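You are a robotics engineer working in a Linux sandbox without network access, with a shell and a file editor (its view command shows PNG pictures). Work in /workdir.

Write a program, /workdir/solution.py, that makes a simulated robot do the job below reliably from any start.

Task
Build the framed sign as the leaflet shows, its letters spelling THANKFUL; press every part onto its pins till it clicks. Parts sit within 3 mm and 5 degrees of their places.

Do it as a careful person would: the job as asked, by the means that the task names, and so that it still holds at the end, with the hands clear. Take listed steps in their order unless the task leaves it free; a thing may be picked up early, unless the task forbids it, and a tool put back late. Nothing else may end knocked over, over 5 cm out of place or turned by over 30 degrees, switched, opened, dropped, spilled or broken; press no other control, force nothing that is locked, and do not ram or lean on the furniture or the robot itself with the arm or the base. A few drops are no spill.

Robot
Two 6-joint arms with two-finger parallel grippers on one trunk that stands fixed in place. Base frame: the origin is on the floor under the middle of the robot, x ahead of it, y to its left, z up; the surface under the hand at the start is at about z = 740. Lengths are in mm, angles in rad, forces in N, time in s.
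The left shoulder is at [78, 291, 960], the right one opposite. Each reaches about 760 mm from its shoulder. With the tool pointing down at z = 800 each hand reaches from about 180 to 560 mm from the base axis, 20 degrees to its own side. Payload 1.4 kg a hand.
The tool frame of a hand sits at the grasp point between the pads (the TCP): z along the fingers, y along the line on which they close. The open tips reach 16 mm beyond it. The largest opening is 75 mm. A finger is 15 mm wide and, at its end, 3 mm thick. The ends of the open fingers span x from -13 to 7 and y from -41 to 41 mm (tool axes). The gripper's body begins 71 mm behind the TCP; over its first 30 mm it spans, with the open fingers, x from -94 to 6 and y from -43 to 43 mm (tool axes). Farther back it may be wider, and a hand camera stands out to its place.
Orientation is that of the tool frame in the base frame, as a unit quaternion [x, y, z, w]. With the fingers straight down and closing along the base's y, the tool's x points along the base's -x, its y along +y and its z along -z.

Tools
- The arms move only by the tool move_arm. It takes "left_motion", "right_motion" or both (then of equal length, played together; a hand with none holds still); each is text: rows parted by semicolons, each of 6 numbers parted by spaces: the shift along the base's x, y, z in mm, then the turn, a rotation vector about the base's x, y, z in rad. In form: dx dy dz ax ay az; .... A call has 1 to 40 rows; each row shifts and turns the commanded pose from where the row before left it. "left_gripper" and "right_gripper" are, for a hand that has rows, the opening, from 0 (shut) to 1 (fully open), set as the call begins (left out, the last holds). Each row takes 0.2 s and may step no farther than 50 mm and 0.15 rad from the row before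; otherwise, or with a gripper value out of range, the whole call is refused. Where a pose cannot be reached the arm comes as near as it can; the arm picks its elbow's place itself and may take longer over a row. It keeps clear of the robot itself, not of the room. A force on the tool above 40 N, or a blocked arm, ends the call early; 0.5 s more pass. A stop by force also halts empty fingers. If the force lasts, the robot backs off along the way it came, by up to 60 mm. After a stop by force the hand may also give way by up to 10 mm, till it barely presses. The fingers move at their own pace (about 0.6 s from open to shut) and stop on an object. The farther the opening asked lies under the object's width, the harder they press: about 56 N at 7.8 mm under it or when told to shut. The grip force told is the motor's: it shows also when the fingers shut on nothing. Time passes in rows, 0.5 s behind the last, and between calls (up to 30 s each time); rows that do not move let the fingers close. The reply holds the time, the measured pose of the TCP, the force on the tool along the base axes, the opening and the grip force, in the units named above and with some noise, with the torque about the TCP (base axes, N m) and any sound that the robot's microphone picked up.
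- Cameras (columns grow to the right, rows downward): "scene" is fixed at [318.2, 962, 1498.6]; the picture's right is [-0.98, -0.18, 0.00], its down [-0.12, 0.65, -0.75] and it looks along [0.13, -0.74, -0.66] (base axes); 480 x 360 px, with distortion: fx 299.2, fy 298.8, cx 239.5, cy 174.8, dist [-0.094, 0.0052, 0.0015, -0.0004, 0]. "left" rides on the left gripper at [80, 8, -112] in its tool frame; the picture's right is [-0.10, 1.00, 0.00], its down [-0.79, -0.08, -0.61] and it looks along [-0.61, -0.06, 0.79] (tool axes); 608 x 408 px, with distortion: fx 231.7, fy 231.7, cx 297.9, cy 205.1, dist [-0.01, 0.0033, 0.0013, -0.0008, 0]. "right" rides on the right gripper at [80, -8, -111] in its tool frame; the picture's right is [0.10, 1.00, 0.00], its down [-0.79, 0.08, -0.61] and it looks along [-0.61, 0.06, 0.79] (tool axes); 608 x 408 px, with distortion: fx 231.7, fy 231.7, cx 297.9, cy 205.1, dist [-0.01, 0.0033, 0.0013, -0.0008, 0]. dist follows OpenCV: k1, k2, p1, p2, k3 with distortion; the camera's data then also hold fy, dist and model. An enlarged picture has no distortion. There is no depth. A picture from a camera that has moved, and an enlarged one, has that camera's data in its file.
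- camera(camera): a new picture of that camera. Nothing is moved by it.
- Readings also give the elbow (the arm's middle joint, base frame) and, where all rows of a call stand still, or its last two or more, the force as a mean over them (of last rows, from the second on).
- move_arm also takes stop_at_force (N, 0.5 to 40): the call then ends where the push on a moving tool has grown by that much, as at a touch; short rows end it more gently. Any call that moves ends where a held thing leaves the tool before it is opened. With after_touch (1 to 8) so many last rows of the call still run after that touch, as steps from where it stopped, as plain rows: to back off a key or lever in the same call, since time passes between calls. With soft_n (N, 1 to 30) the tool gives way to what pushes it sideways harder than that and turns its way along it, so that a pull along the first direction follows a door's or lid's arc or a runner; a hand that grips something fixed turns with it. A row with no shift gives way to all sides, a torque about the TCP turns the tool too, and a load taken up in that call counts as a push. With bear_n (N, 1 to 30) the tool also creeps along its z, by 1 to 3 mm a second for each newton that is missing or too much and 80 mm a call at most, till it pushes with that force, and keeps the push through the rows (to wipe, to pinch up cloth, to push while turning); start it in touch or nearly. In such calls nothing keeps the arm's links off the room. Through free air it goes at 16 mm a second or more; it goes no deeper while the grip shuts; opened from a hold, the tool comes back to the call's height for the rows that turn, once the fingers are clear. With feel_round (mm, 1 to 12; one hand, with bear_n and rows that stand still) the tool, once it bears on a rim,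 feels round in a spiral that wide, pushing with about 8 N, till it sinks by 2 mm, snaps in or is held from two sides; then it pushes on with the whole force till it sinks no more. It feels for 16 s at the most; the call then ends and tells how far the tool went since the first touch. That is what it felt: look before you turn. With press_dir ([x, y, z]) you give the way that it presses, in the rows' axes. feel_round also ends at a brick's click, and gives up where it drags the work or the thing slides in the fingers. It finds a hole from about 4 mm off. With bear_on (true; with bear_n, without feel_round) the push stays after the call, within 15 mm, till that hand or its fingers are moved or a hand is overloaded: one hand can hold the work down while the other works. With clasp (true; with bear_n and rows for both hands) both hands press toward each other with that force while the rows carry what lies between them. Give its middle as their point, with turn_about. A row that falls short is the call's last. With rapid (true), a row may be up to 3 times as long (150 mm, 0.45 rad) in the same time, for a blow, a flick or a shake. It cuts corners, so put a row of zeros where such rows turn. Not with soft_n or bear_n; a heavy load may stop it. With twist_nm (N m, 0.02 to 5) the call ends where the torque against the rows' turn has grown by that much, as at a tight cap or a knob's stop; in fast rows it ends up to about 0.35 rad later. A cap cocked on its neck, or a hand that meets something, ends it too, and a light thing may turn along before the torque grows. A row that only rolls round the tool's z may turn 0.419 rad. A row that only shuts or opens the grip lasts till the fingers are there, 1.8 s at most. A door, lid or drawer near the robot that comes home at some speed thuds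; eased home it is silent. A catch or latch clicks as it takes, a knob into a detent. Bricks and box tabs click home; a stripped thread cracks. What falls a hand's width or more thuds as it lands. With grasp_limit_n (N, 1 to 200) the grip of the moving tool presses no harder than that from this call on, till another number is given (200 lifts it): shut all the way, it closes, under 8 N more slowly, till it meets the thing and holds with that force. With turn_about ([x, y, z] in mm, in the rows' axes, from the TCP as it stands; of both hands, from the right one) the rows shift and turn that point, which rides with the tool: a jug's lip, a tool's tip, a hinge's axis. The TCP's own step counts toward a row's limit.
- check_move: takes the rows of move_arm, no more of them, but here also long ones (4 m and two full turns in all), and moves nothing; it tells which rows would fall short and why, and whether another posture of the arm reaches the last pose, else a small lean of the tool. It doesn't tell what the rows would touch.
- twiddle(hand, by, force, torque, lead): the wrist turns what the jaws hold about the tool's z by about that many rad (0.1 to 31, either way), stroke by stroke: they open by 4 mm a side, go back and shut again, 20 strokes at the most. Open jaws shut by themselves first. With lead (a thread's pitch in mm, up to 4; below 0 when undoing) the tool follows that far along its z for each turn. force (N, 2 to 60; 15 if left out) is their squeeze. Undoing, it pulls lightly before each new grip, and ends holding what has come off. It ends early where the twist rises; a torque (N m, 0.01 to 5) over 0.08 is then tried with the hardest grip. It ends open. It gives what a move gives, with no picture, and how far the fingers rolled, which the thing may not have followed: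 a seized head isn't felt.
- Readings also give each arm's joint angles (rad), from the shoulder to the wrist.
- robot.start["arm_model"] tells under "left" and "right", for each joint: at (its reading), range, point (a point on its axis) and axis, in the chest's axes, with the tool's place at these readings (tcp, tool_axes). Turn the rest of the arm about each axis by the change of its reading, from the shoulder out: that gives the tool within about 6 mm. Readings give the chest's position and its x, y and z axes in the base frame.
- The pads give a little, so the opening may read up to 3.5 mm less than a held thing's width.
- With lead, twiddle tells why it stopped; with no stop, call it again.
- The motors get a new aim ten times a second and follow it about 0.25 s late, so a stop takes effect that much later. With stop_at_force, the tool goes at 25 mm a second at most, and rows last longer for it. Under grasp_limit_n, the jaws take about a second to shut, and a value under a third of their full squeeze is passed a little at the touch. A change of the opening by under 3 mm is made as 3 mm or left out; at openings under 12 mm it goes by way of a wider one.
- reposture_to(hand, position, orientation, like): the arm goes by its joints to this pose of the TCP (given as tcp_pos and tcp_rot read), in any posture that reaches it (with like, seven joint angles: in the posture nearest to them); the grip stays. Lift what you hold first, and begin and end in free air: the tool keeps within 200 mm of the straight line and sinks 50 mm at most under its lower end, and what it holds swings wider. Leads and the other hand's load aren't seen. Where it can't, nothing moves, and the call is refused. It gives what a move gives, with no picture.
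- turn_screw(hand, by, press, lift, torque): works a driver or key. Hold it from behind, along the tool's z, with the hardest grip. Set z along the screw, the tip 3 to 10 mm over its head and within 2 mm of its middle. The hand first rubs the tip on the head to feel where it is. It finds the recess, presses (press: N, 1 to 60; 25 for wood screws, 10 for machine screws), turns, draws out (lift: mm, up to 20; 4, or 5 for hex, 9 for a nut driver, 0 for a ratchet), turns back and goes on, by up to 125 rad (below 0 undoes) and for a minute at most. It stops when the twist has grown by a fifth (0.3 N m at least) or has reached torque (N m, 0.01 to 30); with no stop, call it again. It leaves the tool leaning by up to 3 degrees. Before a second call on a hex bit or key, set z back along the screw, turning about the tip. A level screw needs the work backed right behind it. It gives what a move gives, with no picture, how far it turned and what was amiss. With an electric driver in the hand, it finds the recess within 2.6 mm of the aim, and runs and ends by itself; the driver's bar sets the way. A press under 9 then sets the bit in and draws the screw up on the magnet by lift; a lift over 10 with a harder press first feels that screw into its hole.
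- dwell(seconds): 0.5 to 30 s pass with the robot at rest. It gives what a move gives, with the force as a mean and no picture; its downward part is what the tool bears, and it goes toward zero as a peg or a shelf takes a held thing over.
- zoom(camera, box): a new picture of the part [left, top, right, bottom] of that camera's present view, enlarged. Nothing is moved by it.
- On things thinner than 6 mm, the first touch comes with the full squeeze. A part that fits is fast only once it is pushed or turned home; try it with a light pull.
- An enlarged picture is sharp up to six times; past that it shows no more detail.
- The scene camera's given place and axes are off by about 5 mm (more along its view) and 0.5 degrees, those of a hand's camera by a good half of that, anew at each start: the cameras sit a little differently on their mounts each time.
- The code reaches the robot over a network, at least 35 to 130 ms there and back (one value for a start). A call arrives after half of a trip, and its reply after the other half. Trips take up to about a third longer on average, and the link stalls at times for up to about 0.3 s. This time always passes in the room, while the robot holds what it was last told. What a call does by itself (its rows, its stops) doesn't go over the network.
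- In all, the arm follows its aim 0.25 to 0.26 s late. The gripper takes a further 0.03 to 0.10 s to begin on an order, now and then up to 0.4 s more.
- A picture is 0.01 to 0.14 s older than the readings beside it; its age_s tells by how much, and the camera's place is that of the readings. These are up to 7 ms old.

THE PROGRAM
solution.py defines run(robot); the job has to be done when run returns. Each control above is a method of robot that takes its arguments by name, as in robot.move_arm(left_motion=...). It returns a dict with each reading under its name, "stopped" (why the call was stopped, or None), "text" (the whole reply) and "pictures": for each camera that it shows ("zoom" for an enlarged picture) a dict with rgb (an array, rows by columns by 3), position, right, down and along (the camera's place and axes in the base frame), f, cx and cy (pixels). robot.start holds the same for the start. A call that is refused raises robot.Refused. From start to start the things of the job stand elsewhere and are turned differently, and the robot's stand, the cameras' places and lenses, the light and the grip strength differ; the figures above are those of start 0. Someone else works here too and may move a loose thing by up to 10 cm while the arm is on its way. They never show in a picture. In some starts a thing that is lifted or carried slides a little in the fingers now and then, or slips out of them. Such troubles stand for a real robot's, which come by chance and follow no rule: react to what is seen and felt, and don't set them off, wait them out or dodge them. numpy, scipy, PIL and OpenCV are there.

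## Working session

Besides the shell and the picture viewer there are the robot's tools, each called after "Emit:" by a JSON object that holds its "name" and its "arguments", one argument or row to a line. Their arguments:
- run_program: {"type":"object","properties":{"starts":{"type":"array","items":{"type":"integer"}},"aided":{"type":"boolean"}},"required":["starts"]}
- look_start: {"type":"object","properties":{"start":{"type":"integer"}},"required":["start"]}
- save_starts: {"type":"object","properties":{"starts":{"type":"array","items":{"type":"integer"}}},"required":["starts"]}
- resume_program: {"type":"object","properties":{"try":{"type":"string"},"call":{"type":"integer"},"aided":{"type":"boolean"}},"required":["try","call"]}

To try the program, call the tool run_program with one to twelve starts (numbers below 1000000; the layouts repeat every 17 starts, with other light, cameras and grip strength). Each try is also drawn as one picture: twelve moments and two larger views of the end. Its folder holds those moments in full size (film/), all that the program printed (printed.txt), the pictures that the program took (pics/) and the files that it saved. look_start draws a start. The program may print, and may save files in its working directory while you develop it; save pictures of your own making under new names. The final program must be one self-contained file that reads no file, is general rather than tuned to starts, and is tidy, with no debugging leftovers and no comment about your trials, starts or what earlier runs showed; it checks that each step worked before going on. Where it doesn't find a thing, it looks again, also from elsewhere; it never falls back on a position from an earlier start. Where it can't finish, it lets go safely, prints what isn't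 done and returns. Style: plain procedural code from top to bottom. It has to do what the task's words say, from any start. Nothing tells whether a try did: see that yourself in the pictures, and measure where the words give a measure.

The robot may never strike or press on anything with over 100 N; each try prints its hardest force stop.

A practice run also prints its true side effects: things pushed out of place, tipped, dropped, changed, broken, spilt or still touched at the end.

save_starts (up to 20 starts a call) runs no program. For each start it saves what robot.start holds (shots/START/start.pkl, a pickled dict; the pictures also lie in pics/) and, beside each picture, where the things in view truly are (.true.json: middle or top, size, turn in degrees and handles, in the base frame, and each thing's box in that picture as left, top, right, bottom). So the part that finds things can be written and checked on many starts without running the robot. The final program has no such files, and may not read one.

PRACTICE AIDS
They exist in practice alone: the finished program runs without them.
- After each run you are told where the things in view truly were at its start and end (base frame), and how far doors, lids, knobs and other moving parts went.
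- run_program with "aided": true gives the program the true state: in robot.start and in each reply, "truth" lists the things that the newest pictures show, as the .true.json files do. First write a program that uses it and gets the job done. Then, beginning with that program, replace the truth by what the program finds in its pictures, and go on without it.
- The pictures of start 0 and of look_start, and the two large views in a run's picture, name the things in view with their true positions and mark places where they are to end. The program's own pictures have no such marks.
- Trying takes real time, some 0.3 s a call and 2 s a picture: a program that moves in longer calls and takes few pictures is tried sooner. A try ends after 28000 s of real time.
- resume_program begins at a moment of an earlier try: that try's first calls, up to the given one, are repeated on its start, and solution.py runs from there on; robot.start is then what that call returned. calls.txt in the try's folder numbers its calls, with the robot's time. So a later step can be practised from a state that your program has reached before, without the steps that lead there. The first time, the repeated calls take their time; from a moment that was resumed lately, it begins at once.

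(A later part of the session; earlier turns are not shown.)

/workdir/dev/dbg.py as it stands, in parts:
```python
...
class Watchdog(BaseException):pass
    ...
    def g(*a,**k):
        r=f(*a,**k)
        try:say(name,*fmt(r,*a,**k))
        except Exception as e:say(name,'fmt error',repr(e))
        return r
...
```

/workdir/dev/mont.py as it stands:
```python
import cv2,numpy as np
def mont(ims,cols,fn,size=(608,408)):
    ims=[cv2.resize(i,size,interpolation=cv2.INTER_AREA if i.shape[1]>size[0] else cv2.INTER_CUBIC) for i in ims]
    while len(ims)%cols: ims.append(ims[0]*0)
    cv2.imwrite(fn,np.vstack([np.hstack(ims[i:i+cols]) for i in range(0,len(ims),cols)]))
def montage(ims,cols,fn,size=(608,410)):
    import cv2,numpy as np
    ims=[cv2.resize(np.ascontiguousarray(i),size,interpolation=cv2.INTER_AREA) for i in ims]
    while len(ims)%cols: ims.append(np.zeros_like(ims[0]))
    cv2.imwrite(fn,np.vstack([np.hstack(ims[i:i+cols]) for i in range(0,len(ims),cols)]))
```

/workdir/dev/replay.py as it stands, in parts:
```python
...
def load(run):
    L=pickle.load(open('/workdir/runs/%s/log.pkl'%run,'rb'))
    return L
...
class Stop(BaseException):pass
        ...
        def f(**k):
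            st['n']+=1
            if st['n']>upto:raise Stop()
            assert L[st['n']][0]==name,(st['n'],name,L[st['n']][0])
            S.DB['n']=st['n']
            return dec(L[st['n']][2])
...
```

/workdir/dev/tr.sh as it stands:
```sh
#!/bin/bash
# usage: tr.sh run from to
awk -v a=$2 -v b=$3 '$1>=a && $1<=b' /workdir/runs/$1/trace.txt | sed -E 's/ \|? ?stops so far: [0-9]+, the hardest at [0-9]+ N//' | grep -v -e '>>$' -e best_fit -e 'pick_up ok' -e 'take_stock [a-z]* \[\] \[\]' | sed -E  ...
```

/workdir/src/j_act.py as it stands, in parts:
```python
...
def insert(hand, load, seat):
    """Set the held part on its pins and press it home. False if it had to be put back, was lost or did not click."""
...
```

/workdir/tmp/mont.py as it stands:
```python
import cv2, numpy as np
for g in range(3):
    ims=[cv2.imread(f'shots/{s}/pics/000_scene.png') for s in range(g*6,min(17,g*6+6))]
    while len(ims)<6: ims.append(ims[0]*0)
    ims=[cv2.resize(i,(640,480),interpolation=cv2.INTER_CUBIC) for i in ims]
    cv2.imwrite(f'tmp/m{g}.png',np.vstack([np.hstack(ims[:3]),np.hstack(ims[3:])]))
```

View /workdir/tmp/m.png

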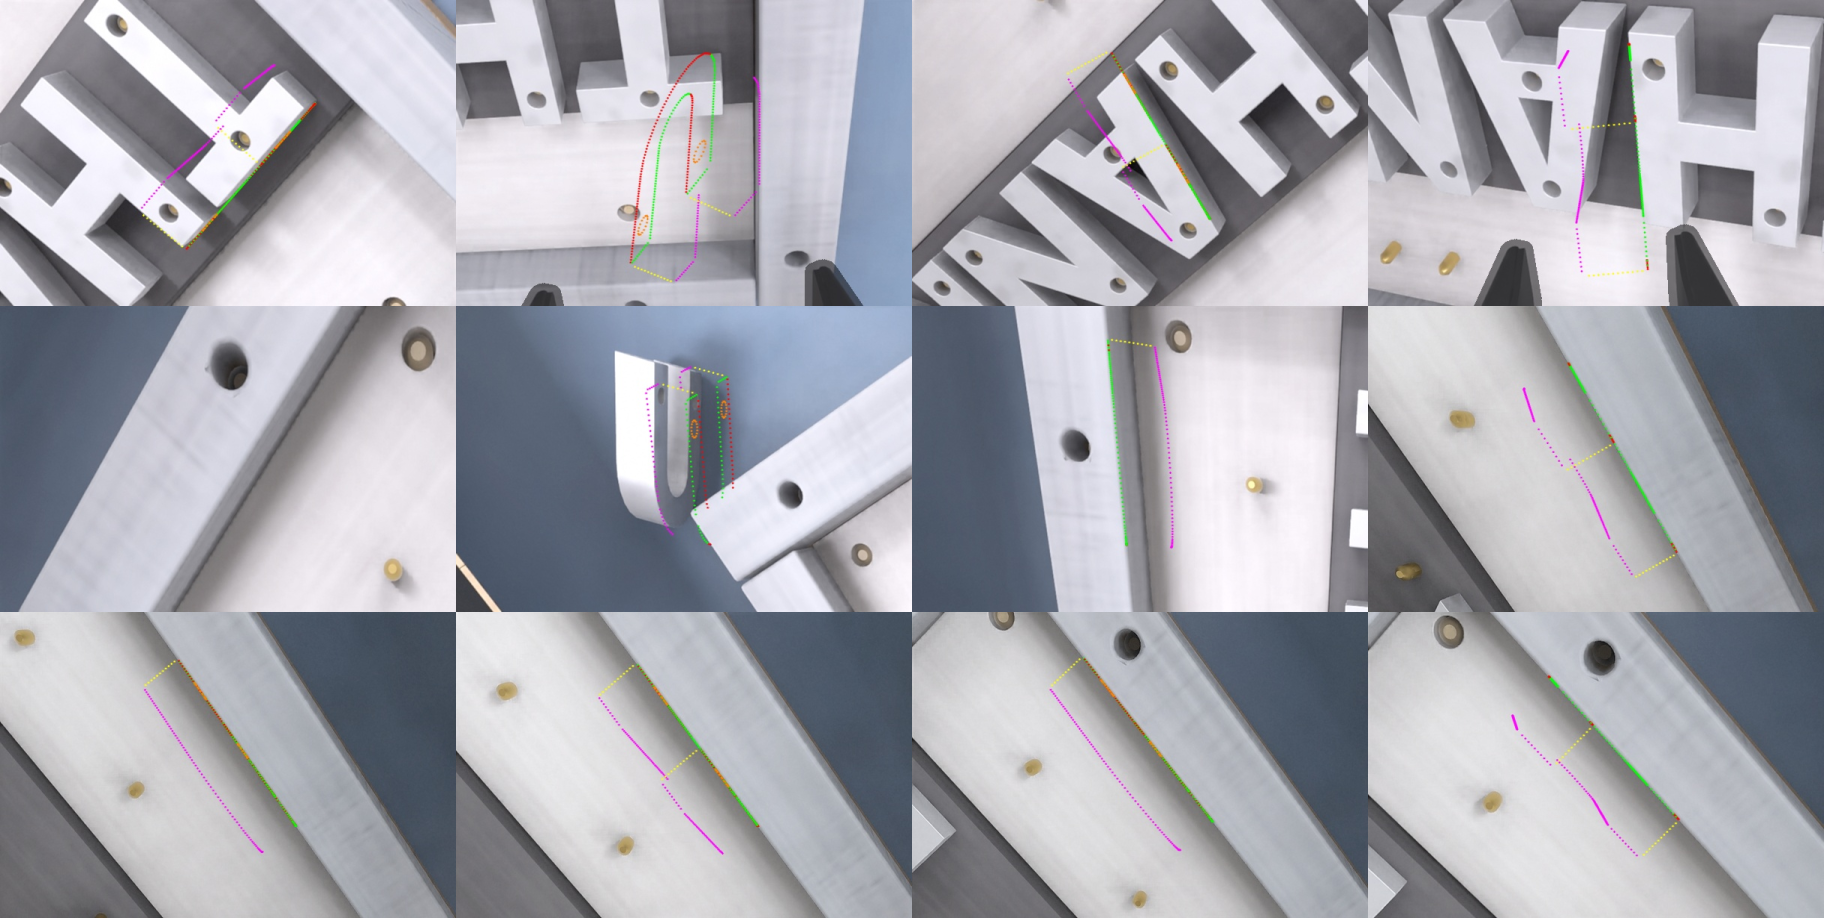

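```bash
cd /workdir; n=$(grep "DROP:L" runs/027_start19/trace.txt | awk '{print $1}'); dev/tr.sh 027_start19 $n 900 | cut -c1-175 | head -20; n=$(grep "DROP:long" runs/027_start28/trace.txt | awk '{print $1}'); dev/tr.sh 027_start28 $n 900 | grep -v -e "^4[3-9][0-9] push" -e "^50[0-9] push" | cut -c1-175 | head -50; python - <<'E'
import sys,glob;sys.path.insert(0,'dev')
from replay import *
from mont import montage
fs=sorted(glob.glob('runs/027_start19/o*_hunt.jpg'))[-4:]+sorted(glob.glob('runs/027_start28/o*_hunt.jpg'))[-4:];print([f.split('/')[-1] for f in fs])
montage([cv2.imread(f) for f in fs],4,'tmp/m.png',(456,306))
E
```

```text
784 == DROP DROP:L (389.8 -246.7 796.0 -115.2d) 0.00
787 insert L!
790 hunt L (405.3 -223.4 763.1 180.0d) up 1.57 [('0.93', '1.00', '1.6'), ('0.81', '0.00', '1.6'), ('0.70', '0.00', '1.6'), ('0.78', '1.00', '1.5')]
791 take_stock right ['K'] []
796 take_stock left ['K'] [[777, 96, 30388, 1]]
798 take_stock left ['K'] []
800 take_stock left ['K'] [[801, 349, 13378, 1]]
802 take_stock left ['K'] [[797, 143, 49064, 1]]
805 take_stock left ['K'] [[767, 363, 6408, 1]]
808 take_stock right ['K', 'L'] [[771, 54, 13601, 1]]
811 take_stock right ['L'] [[441, -684, 209271, 1]]
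814 take_stock right ['L'] [[415, -217, 329, 0], [743, 242, 335, 1], [741, 122, 1780, 0], [701, -631, 44371, 1]]
817 take_stock right ['L'] [[773, 28, 12408, 1], [423, -708, 172868, 1]]
821 take_stock right ['L'] [[342, -694, 92727, 1]]
825 hunt L (787.4 149.0 766.9 176.1d) up 1.38 [('0.77', '0.00', '1.4'), ('0.89', '1.00', '1.4'), ('0.93', '0.00', '1.8'), ('0.88', '1.00', '1.8')]
384 == DROP DROP:long rail (244.2 219.3 796.0 -3.9d) 0.00
387 insert LONG RAIL!
391 hunt long rail (315.8 173.3 750.6 178.2d) up 1.52 [('0.88', '1.00', '1.6'), ('0.86', '1.00', '1.5'), ('0.74', '0.00', '1.6'), ('0.64', '0.00', '0.2')]
392 == PICK left long rail (315.8 173.3 750.6 178.2d) (-23.9 12.1 12.4 -31.7d) tilt 1.57 up 1.52 release 0.45 z9 open 14
396 measure long rail (310.5 171.3 753.6 178.4d) s1.00 m0.00 n690 mk 0 [-5.34 -2.00 3.01 | -1.18 -0.22 0.21]
399 measure long rail (310.7 170.4 752.5 178.3d) s1.00 m0.00 n713 mk 0 [0.19 -0.94 -1.14 | -1.22 0.23 -0.15]
402 grab long rail gap 25.4 of 24.9 [1.02 0.11 -0.13 | -0.15 -0.15 0.38]
409 put_down c:long rail (286.8 479.1 749.0 -113.1d) None
413 hunt long rail (292.1 485.1 740.0 -113.4d) False up 0.00 [('0.99', '0.97', '0.0'), ('0.97', '0.97', '0.2'), ('0.99', '0.97', '0.0'), ('0.84', '1.00', '1.6')]
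414 take_stock left ['long rail'] [[460, 491, 1387, 0], [799, 228, 16453, 1]]
416 take_stock left ['long rail'] [[462, 552, 7335, 0]]
420 take_stock left ['long rail'] [[806, 189, 14063, 1]]
424 take_stock left ['long rail'] [[795, 78, 20964, 1]]
428 == PICK left long rail (292.1 485.1 740.0 -113.4d) (-29.0 -0.0 29.2 -0.0d) tilt 0.00 
432 measure long rail (293.9 485.0 743.3 -113.5d) s1.00 m1.00 n425 mk 16 [1.81 -0.15 3.25 | -0.78 -0.23 -0.14]
435 measure long rail (294.3 484.9 742.0 -113.5d) s0.98 m0.88 n284 mk 16 [0.35 -0.01 -1.25 | 0.09 -0.02 0.02]
438 grab long rail gap 21.2 of 21.8 [-0.20 -0.26 -0.38 | -0.09 0.09 -0.06]
442 m_load (28.8 -0.1 29.5 -0.0d) s1.00 m0.00 n117 mk 0 [-0.20 -0.12 0.26 | 0.00 -0.39 -0.03] gap 21.2
442 m_board (334.3 -29.9 741.8 -89.2d) s0.96 m0.90 n853 mk 334 [-0.09 1.55 1.84 | 0.23 0.30 -0.09] rel [-0.15 4.75 45.41 | -0.18 0.55 -0.02]
445 m_load (28.8 0.0 28.7 -0.0d) s1.00 m0.00 n118 mk 0 [-0.01 0.13 -0.75 | 0.02 -0.02 0.01] gap 21.2
445 m_board (334.8 -29.5 741.5 -89.0d) s0.96 m0.90 n736 mk 282 [0.49 0.38 -0.31 | -0.03 0.04 0.14] rel [-0.55 2.69 24.72 | 0.18 -0.20 -0.15]
447 line_up [-0.37 -0.37 0.26 | 0.04 0.02 0.01]
457 tips:long rail
461 line_up [-0.71 0.21 -0.24 | 0.35 0.05 -0.40]
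474 line_up [-0.48 0.55 -0.70 | 0.12 -0.05 -0.16]
487 line_up [-0.24 -0.03 0.40 | 0.22 0.07 -0.40]
500 line_up [-0.69 -0.18 0.86 | 0.01 -0.05 -0.16]
509 insert LONG RAIL!
514 hunt long rail (124.7 11.8 755.5 89.8d) up 1.85 [('0.85', '1.00', '1.3'), ('0.81', '0.00', '0.3'), ('0.81', '0.00', '1.6'), ('0.00', '0.00', '1.5')]
['o0137_hunt.jpg', 'o0359_hunt.jpg', 'o0790_hunt.jpg', 'o0825_hunt.jpg', 'o0156_hunt.jpg', 'o0391_hunt.jpg', 'o0413_hunt.jpg', 'o0514_hunt.jpg']
```

View /workdir/tmp/m.png

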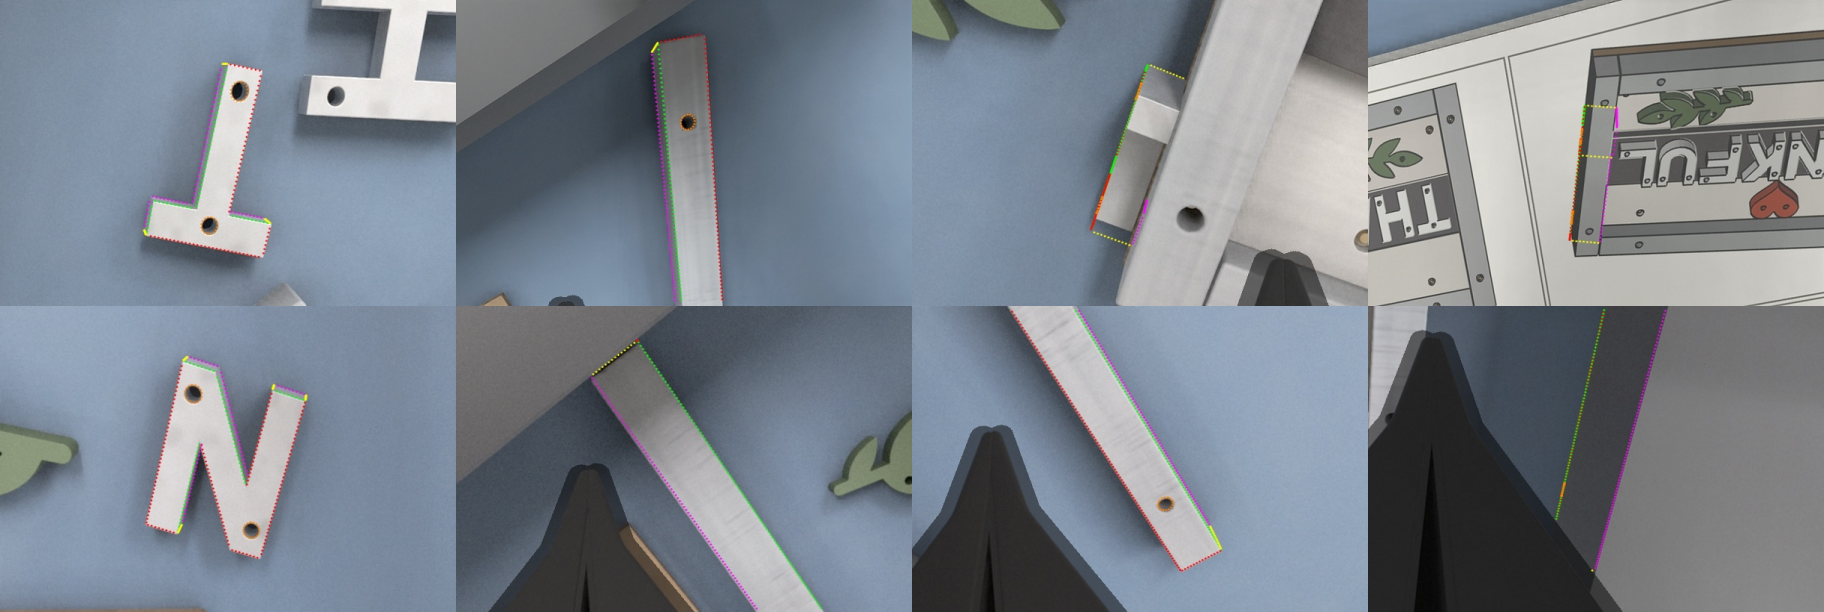

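```bash
cd /workdir; python - <<'E'
import sys,glob,re;sys.path.insert(0,'dev')
from replay import *
for r in sorted(glob.glob('runs/02[0-7]_*')):
    try:T=open(r+'/trace.txt').read().split('\n')
    except:continue
    for i,l in enumerate(T):
        if 'held thing' in l:
            n=int(l.split()[0]);pick=[x for x in T[:i] if '== PICK' in x][-1].split();g=[x for x in T[:i] if ' grab ' in x][-1].split()
            L=load(r[5:]);h=pick[4];p0=np.array(L[int(g[0])][2][h+'_tcp_pos']);p=np.array(L[n][2][h+'_tcp_pos'])
            nxt=[x for x in T[i:] if ' hunt ' in x][:1]
            print(r[5:],n,' '.join(pick[5:7])[:10],l.split('>>')[1].split('(')[0],'dt %.1f'%(L[n][2]['t']-L[int(g[0])][2]['t']),'calls',n-int(g[0]),(p-p0).round(),p.round(),' '.join(nxt[0].split()[3:12])[:60] if nxt else '')
E
dev/tr.sh 027_start21 330 470 | grep -v -e "push" | cut -c1-160 | head -50
```

```text
331 >> heard: snap
334 insert LONG RAIL
334 == PICK right short rail (558.1 -388.9 740.0 91.2d) (-1.0 0.0 35.6 180.0d) tilt 0.00 
339 measure short rail (558.2 -389.2 740.1 91.5d) s0.97 m0.72 n287 mk 32 [0.08 -0.27 0.07 | -0.39 0.07 0.23]
342 measure short rail (558.4 -390.2 739.8 91.5d) s0.96 m0.62 n337 mk 32 [0.29 -0.99 -0.26 | 0.15 0.01 0.01]
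345 grab short rail gap 20.9 of 21.8 [-0.62 -1.24 -0.62 | -0.07 -0.07 0.34]
349 m_load (-1.3 -0.1 35.6 -179.5d) s0.99 m0.96 n177 mk 48 [-0.30 -0.09 0.01 | 0.02 -0.46 0.46] gap 20.9
349 m_board (333.4 -30.1 741.5 -87.8d) s0.95 m0.98 n1131 mk 434 [-0.76 1.82 1.51 | -0.05 0.13 0.34] rel [-0.82 -7.85 48.10 | -0.12 -0.45 -0.16]
352 m_load (-1.4 -0.1 35.8 -179.6d) s0.99 m0.96 n177 mk 48 [-0.14 -0.06 0.20 | 0.02 -0.17 -0.06] gap 20.9
352 m_board (333.2 -30.1 740.4 -87.8d) s0.99 m0.99 n1017 mk 392 [-0.14 0.02 -1.12 | -0.01 0.03 0.01] rel [1.60 -1.23 24.13 | -0.27 -0.23 -0.46]
355 line_up [-0.29 -0.30 0.41 | -0.03 -0.10 0.10]
360 >> heard: snap
363 insert SHORT RAIL
363 == PICK right short rail (739.6 -314.6 740.0 30.3d) (-36.5 0.0 28.9 180.0d) tilt 0.80 
367 measure short rail (744.6 -316.7 739.6 30.6d) s0.97 m0.72 n606 mk 32 [4.99 -2.06 -0.35 | 0.01 -0.16 0.26]
370 measure short rail (746.1 -317.0 738.8 30.5d) s0.93 m0.48 n684 mk 32 [1.44 -0.37 -0.88 | -0.06 0.03 -0.03]
374 grab short rail gap 21.2 of 21.8 [0.85 -1.01 0.01 | -0.03 0.12 0.03]
378 m_load (-5.7 -0.4 46.4 -179.9d) s0.93 m0.60 n403 mk 64 [-0.94 -0.40 0.10 | 0.20 -0.41 -0.09] gap 21.2
383 put_down c:short rail (296.6 -514.2 740.0 11.1d) (299.1 -513.5 740.0 11.1d)
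383 == PICK right short rail (299.1 -513.5 740.0 11.1d) (-32.4 0.0 36.5 180.0d) tilt 0.20 
387 measure short rail (298.3 -512.9 741.3 11.4d) s0.96 m0.78 n428 mk 32 [-0.77 0.63 1.26 | 0.22 0.23 0.27]
390 measure short rail (298.5 -512.4 741.0 11.4d) s0.92 m0.53 n462 mk 32 [0.19 0.43 -0.22 | 0.03 -0.05 0.04]
393 grab short rail gap 20.9 of 21.8 [-0.10 -0.60 -1.58 | -0.18 -0.07 -0.19]
395 >> stopped in row 6 (right hand): the held thing left the tool; the commanded pose is now the measured one
397 insert SHORT RAIL!
401 hunt short rail (331.0 -487.7 740.0 9.6d) False up 0.00 [('0.97', '0.88', '0.0'), ('0.99', '0.88', '0.0'), ('0.96', '1.00', '0.1'), ('0.99', '0.94', '0.0')]
402 == PICK right short rail (331.0 -487.7 740.0 9.6d) (-61.0 0.0 29.2 180.0d) tilt 0.00 
406 measure short rail (332.9 -489.0 741.1 9.6d) s0.94 m0.59 n368 mk 32 [1.91 -1.39 1.07 | 0.81 -0.03 0.00]
409 measure short rail (333.3 -488.9 740.9 9.7d) s0.94 m0.50 n334 mk 16 [0.31 0.40 -0.19 | 0.05 -0.04 0.04]
412 grab short rail gap 20.9 of 21.8 [0.13 -0.04 -0.61 | -0.28 -0.27 0.27]
414 >> stopped in row 6 (right hand): the held thing left the tool; the commanded pose is now the measured one
416 insert SHORT RAIL!
420 hunt short rail (370.9 -465.4 740.0 6.3d) False up 0.00 [('0.98', '0.88', '0.0'), ('0.72', '0.00', '1.5'), ('0.86', '0.06', '0.1'), ('0.67', '0.00', '1.6')]
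421 == PICK right short rail (370.9 -465.4 740.0 6.3d) (-32.4 0.0 36.5 180.0d) tilt 0.20 
425 measure short rail (373.7 -465.9 741.4 6.3d) s0.94 m0.75 n437 mk 32 [2.82 -0.54 1.44 | 0.11 0.22 0.06]
428 measure short rail (373.6 -465.5 740.6 6.4d) s0.90 m0.34 n460 mk 32 [-0.05 0.43 -0.84 | -0.01 0.22 0.11]
433 grab short rail gap 20.9 of 21.8 [-0.57 0.54 0.12 | 0.19 -0.07 0.02]
437 m_load (-25.2 -0.2 42.7 -179.7d) s0.97 m1.00 n284 mk 48 [-0.69 -0.24 0.51 | 0.08 -0.26 0.28] gap 20.9
437 m_board (334.8 -30.5 740.1 -88.0d) s0.99 m0.99 n1111 mk 439 [1.60 -0.41 0.07 | 0.07 -0.15 -0.25] rel [-2.65 5.70 51.33 | 0.21 -0.46 0.16]
440 m_load (-25.2 -0.3 42.7 -179.7d) s0.95 m0.98 n284 mk 48 [-0.03 -0.04 0.00 | 0.05 -0.03 -0.01] gap 20.9
440 m_board (335.4 -30.7 740.2 -88.1d) s1.00 m0.99 n930 mk 344 [0.56 -0.19 0.13 | 0.07 -0.02 -0.07] rel [0.45 -0.30 19.78 | -0.19 -0.20 -0.27]
443 line_up [-0.36 0.10 0.95 | 0.00 0.17 -0.04]
448 >> heard: snap
451 insert SHORT RAIL
451 == PICK right N (374.3 -291.5 740.0 -98.3d) (-7.6 -0.0 20.1 -0.0d) tilt 0.20 
454 measure N (374.3 -292.3 739.4 -98.6d) s0.99 m0.91 n362 mk 32 [0.07 -0.75 -0.59 | 0.20 0.09 -0.27]
456 measure N (374.1 -292.5 738.8 -98.6d) s0.99 m0.88 n451 mk 32 [-0.23 -0.25 -0.56 | 0.01 0.05 -0.03]
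459 grab N gap 43.2 of 44.0 [-0.53 0.30 -0.02 | -0.13 -0.19 -0.21]
463 m_load (10.9 0.1 18.4 -0.1d) s0.99 m1.00 n360 mk 64 [-0.53 0.07 0.21 | -0.22 -0.07 -0.04] gap 43.2
463 m_board (334.6 -30.2 740.2 -88.0d) s0.88 m0.97 n898 mk 273 [-0.74 0.44 0.25 | -0.00 -0.05 0.08] rel [0.45 -0.26 50.00 | -0.33 0.34 0.38]Traceback (most recent call last):
  File "<stdin>", line 8, in <module>
IndexError: list index out of range
```

```bash
cd /workdir; cat > dev/slips.py <<'E'
import sys,glob,re;sys.path.insert(0,'dev')
from replay import *
for r in sorted(glob.glob('runs/%s_*'%sys.argv[1])):
    try:T=open(r+'/trace.txt').read().split('\n')
    except:continue
    for i,l in enumerate(T):
        if 'held thing' in l and any('== PICK' in x for x in T[:i]):
            n=int(l.split()[0]);pick=[x for x in T[:i] if '== PICK' in x][-1].split();g=[x for x in T[:i] if ' grab ' in x][-1].split()
            L=load(r[5:]);h=pick[4];p0=np.array(L[int(g[0])][2][h+'_tcp_pos']);p=np.array(L[n][2][h+'_tcp_pos'])
            nxt=[x for x in T[i:] if ' hunt ' in x][:1]
            print(r[5:],n,' '.join(pick[5:7])[:10],l.split('>>')[1].split('(')[0][11:],'calls',n-int(g[0]),(p-p0).round(),p.round(),' '.join(nxt[0].split()[3:12])[:60] if nxt else '')
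E
python dev/slips.py '02[0-7]'; dev/tr.sh 027_start19 440 560 | cut -c1-150 | head -40
```

```text
021_start5 204 top plank  row 7  calls 2 [   8. -144.   56.] [548. 290. 819.] 
021_start7 259 bottom pla  row 7  calls 2 [ -27. -122.   56.] [530. 217. 816.] 
023_start0 168 F (322.7  row 5  calls 2 [ 28. -53.  57.] [ 333. -262.  815.] 
023_start0 387 long rail  row 19  calls 2 [  23. -152.   58.] [460. 243. 827.] 
023_start7 664 F (648.6  row 9  calls 2 [-177.  -82.   58.] [ 452. -427.  814.] 
027_start18 203 U (287.8  row 2  calls 5 [ 53. 283.  27.] [342. 380. 785.] U (314.4 264.9 740.0 139.1d) False up 0.00 [('1.00',
027_start18 734 U (350.1  row 15  calls 2 [  51. -118.   63.] [408. 183. 821.] U (352.6 111.2 798.5 -88.0d) True up 1.48 [('0.78',
027_start21 395 short rail  row 6  calls 2 [90. 64. 58.] [ 354. -473.  840.] short rail (331.0 -487.7 740.0 9.6d) False up 0.00
027_start21 414 short rail  row 6  calls 2 [86. 70. 57.] [ 358. -444.  829.] short rail (370.9 -465.4 740.0 6.3d) False up 0.00
027_start29 219 left sprig  row 4  calls 2 [-3. 22. 56.] [281. 146. 817.] left sprig (292.1 136.6 740.0 -104.8d) False up 0.00
027_start29 390 long rail  row 4  calls 1 [ 0.  1. 26.] [389. 492. 797.] long rail (389.9 457.2 740.0 92.8d) False up 0.00
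027_start29 461 long rail  row 4  calls 2 [ 21. -18.  57.] [363. 190. 831.] long rail (328.7 202.6 740.0 -158.2d) False up 0.00
027_start32 777 heart (545  row 17  calls 2 [ 11. 326.  58.] [ 550. -282.  820.] heart (563.6 -294.2 740.0 158.5d) False up 0.00 [('0.96',
442 m_load (-1.7 -0.2 35.3 -0.0d) s0.99 m1.00 n182 mk 48 [-0.70 -0.19 -0.25 | 0.03 -0.20 -0.02] gap 21.0
442 m_board (335.4 -32.1 742.6 -89.1d) s0.99 m0.99 n1158 mk 456 [-2.89 0.16 2.64 | 0.01 0.19 0.51] rel [-0.99 4.38 46.37 | 0.18 0.12 -0.74]
445 m_load (-1.9 -0.2 35.5 -0.0d) s0.96 m0.94 n183 mk 48 [-0.18 -0.03 0.11 | 0.02 -0.10 -0.03] gap 21.0
445 m_board (335.1 -32.2 742.2 -89.0d) s0.99 m0.99 n1080 mk 423 [-0.36 -0.07 -0.46 | -0.06 0.04 0.03] rel [-0.53 1.63 24.40 | -0.07 0.61 0.05]
447 line_up [0.19 -0.17 -0.02 | -0.06 -0.16 0.16]
449 push 3 [0.42 0.46 0.52 | 0.07 0.06 0.05] [-1.2 -0.8 4.9]
450 push 8 [0.15 1.20 -0.05 | 0.18 0.06 0.05] [-0.7 -0.5 10.4]
451 push 12 [0.33 1.65 -0.40 | 0.18 -0.06 -0.07] [-0.2 0.2 13.2]
452 >> heard: snap
452 push 16 [0.17 2.30 -1.67 | 0.16 -0.06 -0.07] [-0.3 0.4 18.1]
453 push 0 [0.16 1.20 -0.55 | 0.06 0.05 0.05] [-2. -0.3 4.6]
455 insert SHORT RAIL
455 == PICK right short rail (602.8 -221.0 740.0 85.0d) (-3.8 0.0 36.6 180.0d) tilt 0.40 
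458 take_stock right ['short rail', 'N', 'heart'] [[731, -92, 398, 0], [451, -155, 1257, 1], [393, -247, 1531, 0], [714, -279, 4131, 0], [625, -241, 5
458 grab short rail False gap 36.0 of 21.8 
458 pick_up nopick:short rail
465 take_stock right [] [[793, -612, 5855, 1]]
465 == PICK right short rail (606.3 -219.6 740.0 85.3d) (-31.4 0.0 36.1 -0.0d) tilt 0.20 
467 take_stock right ['H'] [[715, -137, 305, 0], [295, -321, 312, 0], [629, -187, 708, 0], [448, -173, 1340, 0]]
469 measure short rail (609.9 -223.8 742.3 85.0d) s0.96 m0.81 n377 mk 32 [3.59 -4.22 2.31 | 0.42 0.30 -0.29]
472 measure short rail False (601.8 -229.9 742.3 85.1d) s0.51 m0.01 n205 mk 32 [-8.06 -6.01 0.01 | -0.03 -0.04 0.11]
473 >> stopped in row 4 (right hand): the force on the tool passed its limit at 40 N (the readings are from after the stop); the commanded pose is now
473 grab short rail False gap 36.0 of 21.8 
473 pick_up nopick:short rail
480 take_stock right ['H'] [[785, -617, 8479, 1], [796, 73, 17923, 1]]
483 == PICK right short rail (608.5 -218.7 740.0 85.4d) (-31.4 0.0 36.1 -0.0d) tilt 0.20 
487 measure short rail (609.1 -220.5 741.2 85.3d) s0.94 m0.75 n368 mk 32 [0.63 -1.79 1.23 | 0.45 0.46 -0.14]
490 measure short rail False (615.7 -223.8 741.2 84.7d) s0.25 m0.02 n401 mk 32 [6.56 -3.32 0.00 | 0.02 0.03 -0.60]
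491 >> stopped in row 3 (right hand): the force on the tool passed its limit at 40 N (the readings are from after the stop); the commanded pose is now
491 grab short rail False gap 36.0 of 21.8 
491 pick_up nopick:short rail
496 take_stock right [] [[799, -615, 7919, 1]]
496 == RAKE right short rail (610.4 -218.2 740.0 85.4d) tilt 0.55 (1.0 -23.0 24.1 -174.3d) [-37.99 -0.75 0. ]
500 measure short rail False (602.6 -214.4 740.5 84.9d) s0.91 m0.01 n193 mk 16 [-7.80 3.73 0.55 | -0.38 -0.54 -0.55]
500 rake r:short rail! None
504 take_stock right [] [[746, -605, 605, 1], [447, -28, 2847, 0], [777, 34, 6895, 1]]
504 == PICK right short rail (604.9 -222.2 740.0 85.1d) (-31.4 0.0 36.1 -0.0d) tilt 0.20 
508 measure short rail (611.8 -223.4 742.3 84.9d) s0.96 m0.78 n368 mk 32 [6.90 -1.15 2.30 | 0.42 0.29 -0.15]
511 measure short rail False (621.3 -229.8 742.2 85.2d) s0.45 m0.14 n410 mk 32 [9.51 -6.44 -0.06 | 0.15 -0.10 0.31]
512 >> stopped in row 4 (right hand): the force on the tool passed its limit at 40 N (the readings are from after the stop); the commanded pose is now
```

```bash
cd /workdir; ls; wc -l src/*.py dev/*.py; cat mk.sh
```

```text
dev
mk.sh
pics
runs
shots
solution.py
src
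start0
tmp
    94 src/a_geo.py
   110 src/b_kit.py
    72 src/c_arm.py
   198 src/d_fit.py
   168 src/e_move.py
   175 src/f_see.py
   520 src/g_find.py
   183 src/h_hand.py
   206 src/i_plan.py
   326 src/j_act.py
    92 src/k_run.py
    65 dev/dbg.py
    18 dev/e1.py
    30 dev/e2.py
    10 dev/e3.py
    82 dev/full.py
    15 dev/ins.py
    85 dev/k0.py
    17 dev/lay.py
    27 dev/m0.py
    35 dev/m1.py
    46 dev/mock.py
    10 dev/mont.py
    45 dev/replay.py
    10 dev/show.py
    11 dev/slips.py
    23 dev/stiff.py
    36 dev/t1.py
    10 dev/t2.py
    37 dev/t3.py
    14 dev/t4.py
    89 dev/t5.py
    17 dev/t6.py
   148 dev/v0.py
  3024 total
#!/bin/bash
# usage: mk.sh dev/test.py [state.pkl]
cd /workdir; cat src/[a-y]_*.py dev/dbg.py $1 > solution.py
if [ -n "$2" ]; then python - "$2" >> solution.py <<'P'
import sys,base64,zlib
print('RESUME=%r'%base64.b64encode(zlib.compress(open(sys.argv[1],'rb').read())))
P
else echo 'RESUME=None' >> solution.py; fi
python -c "import solution"
```

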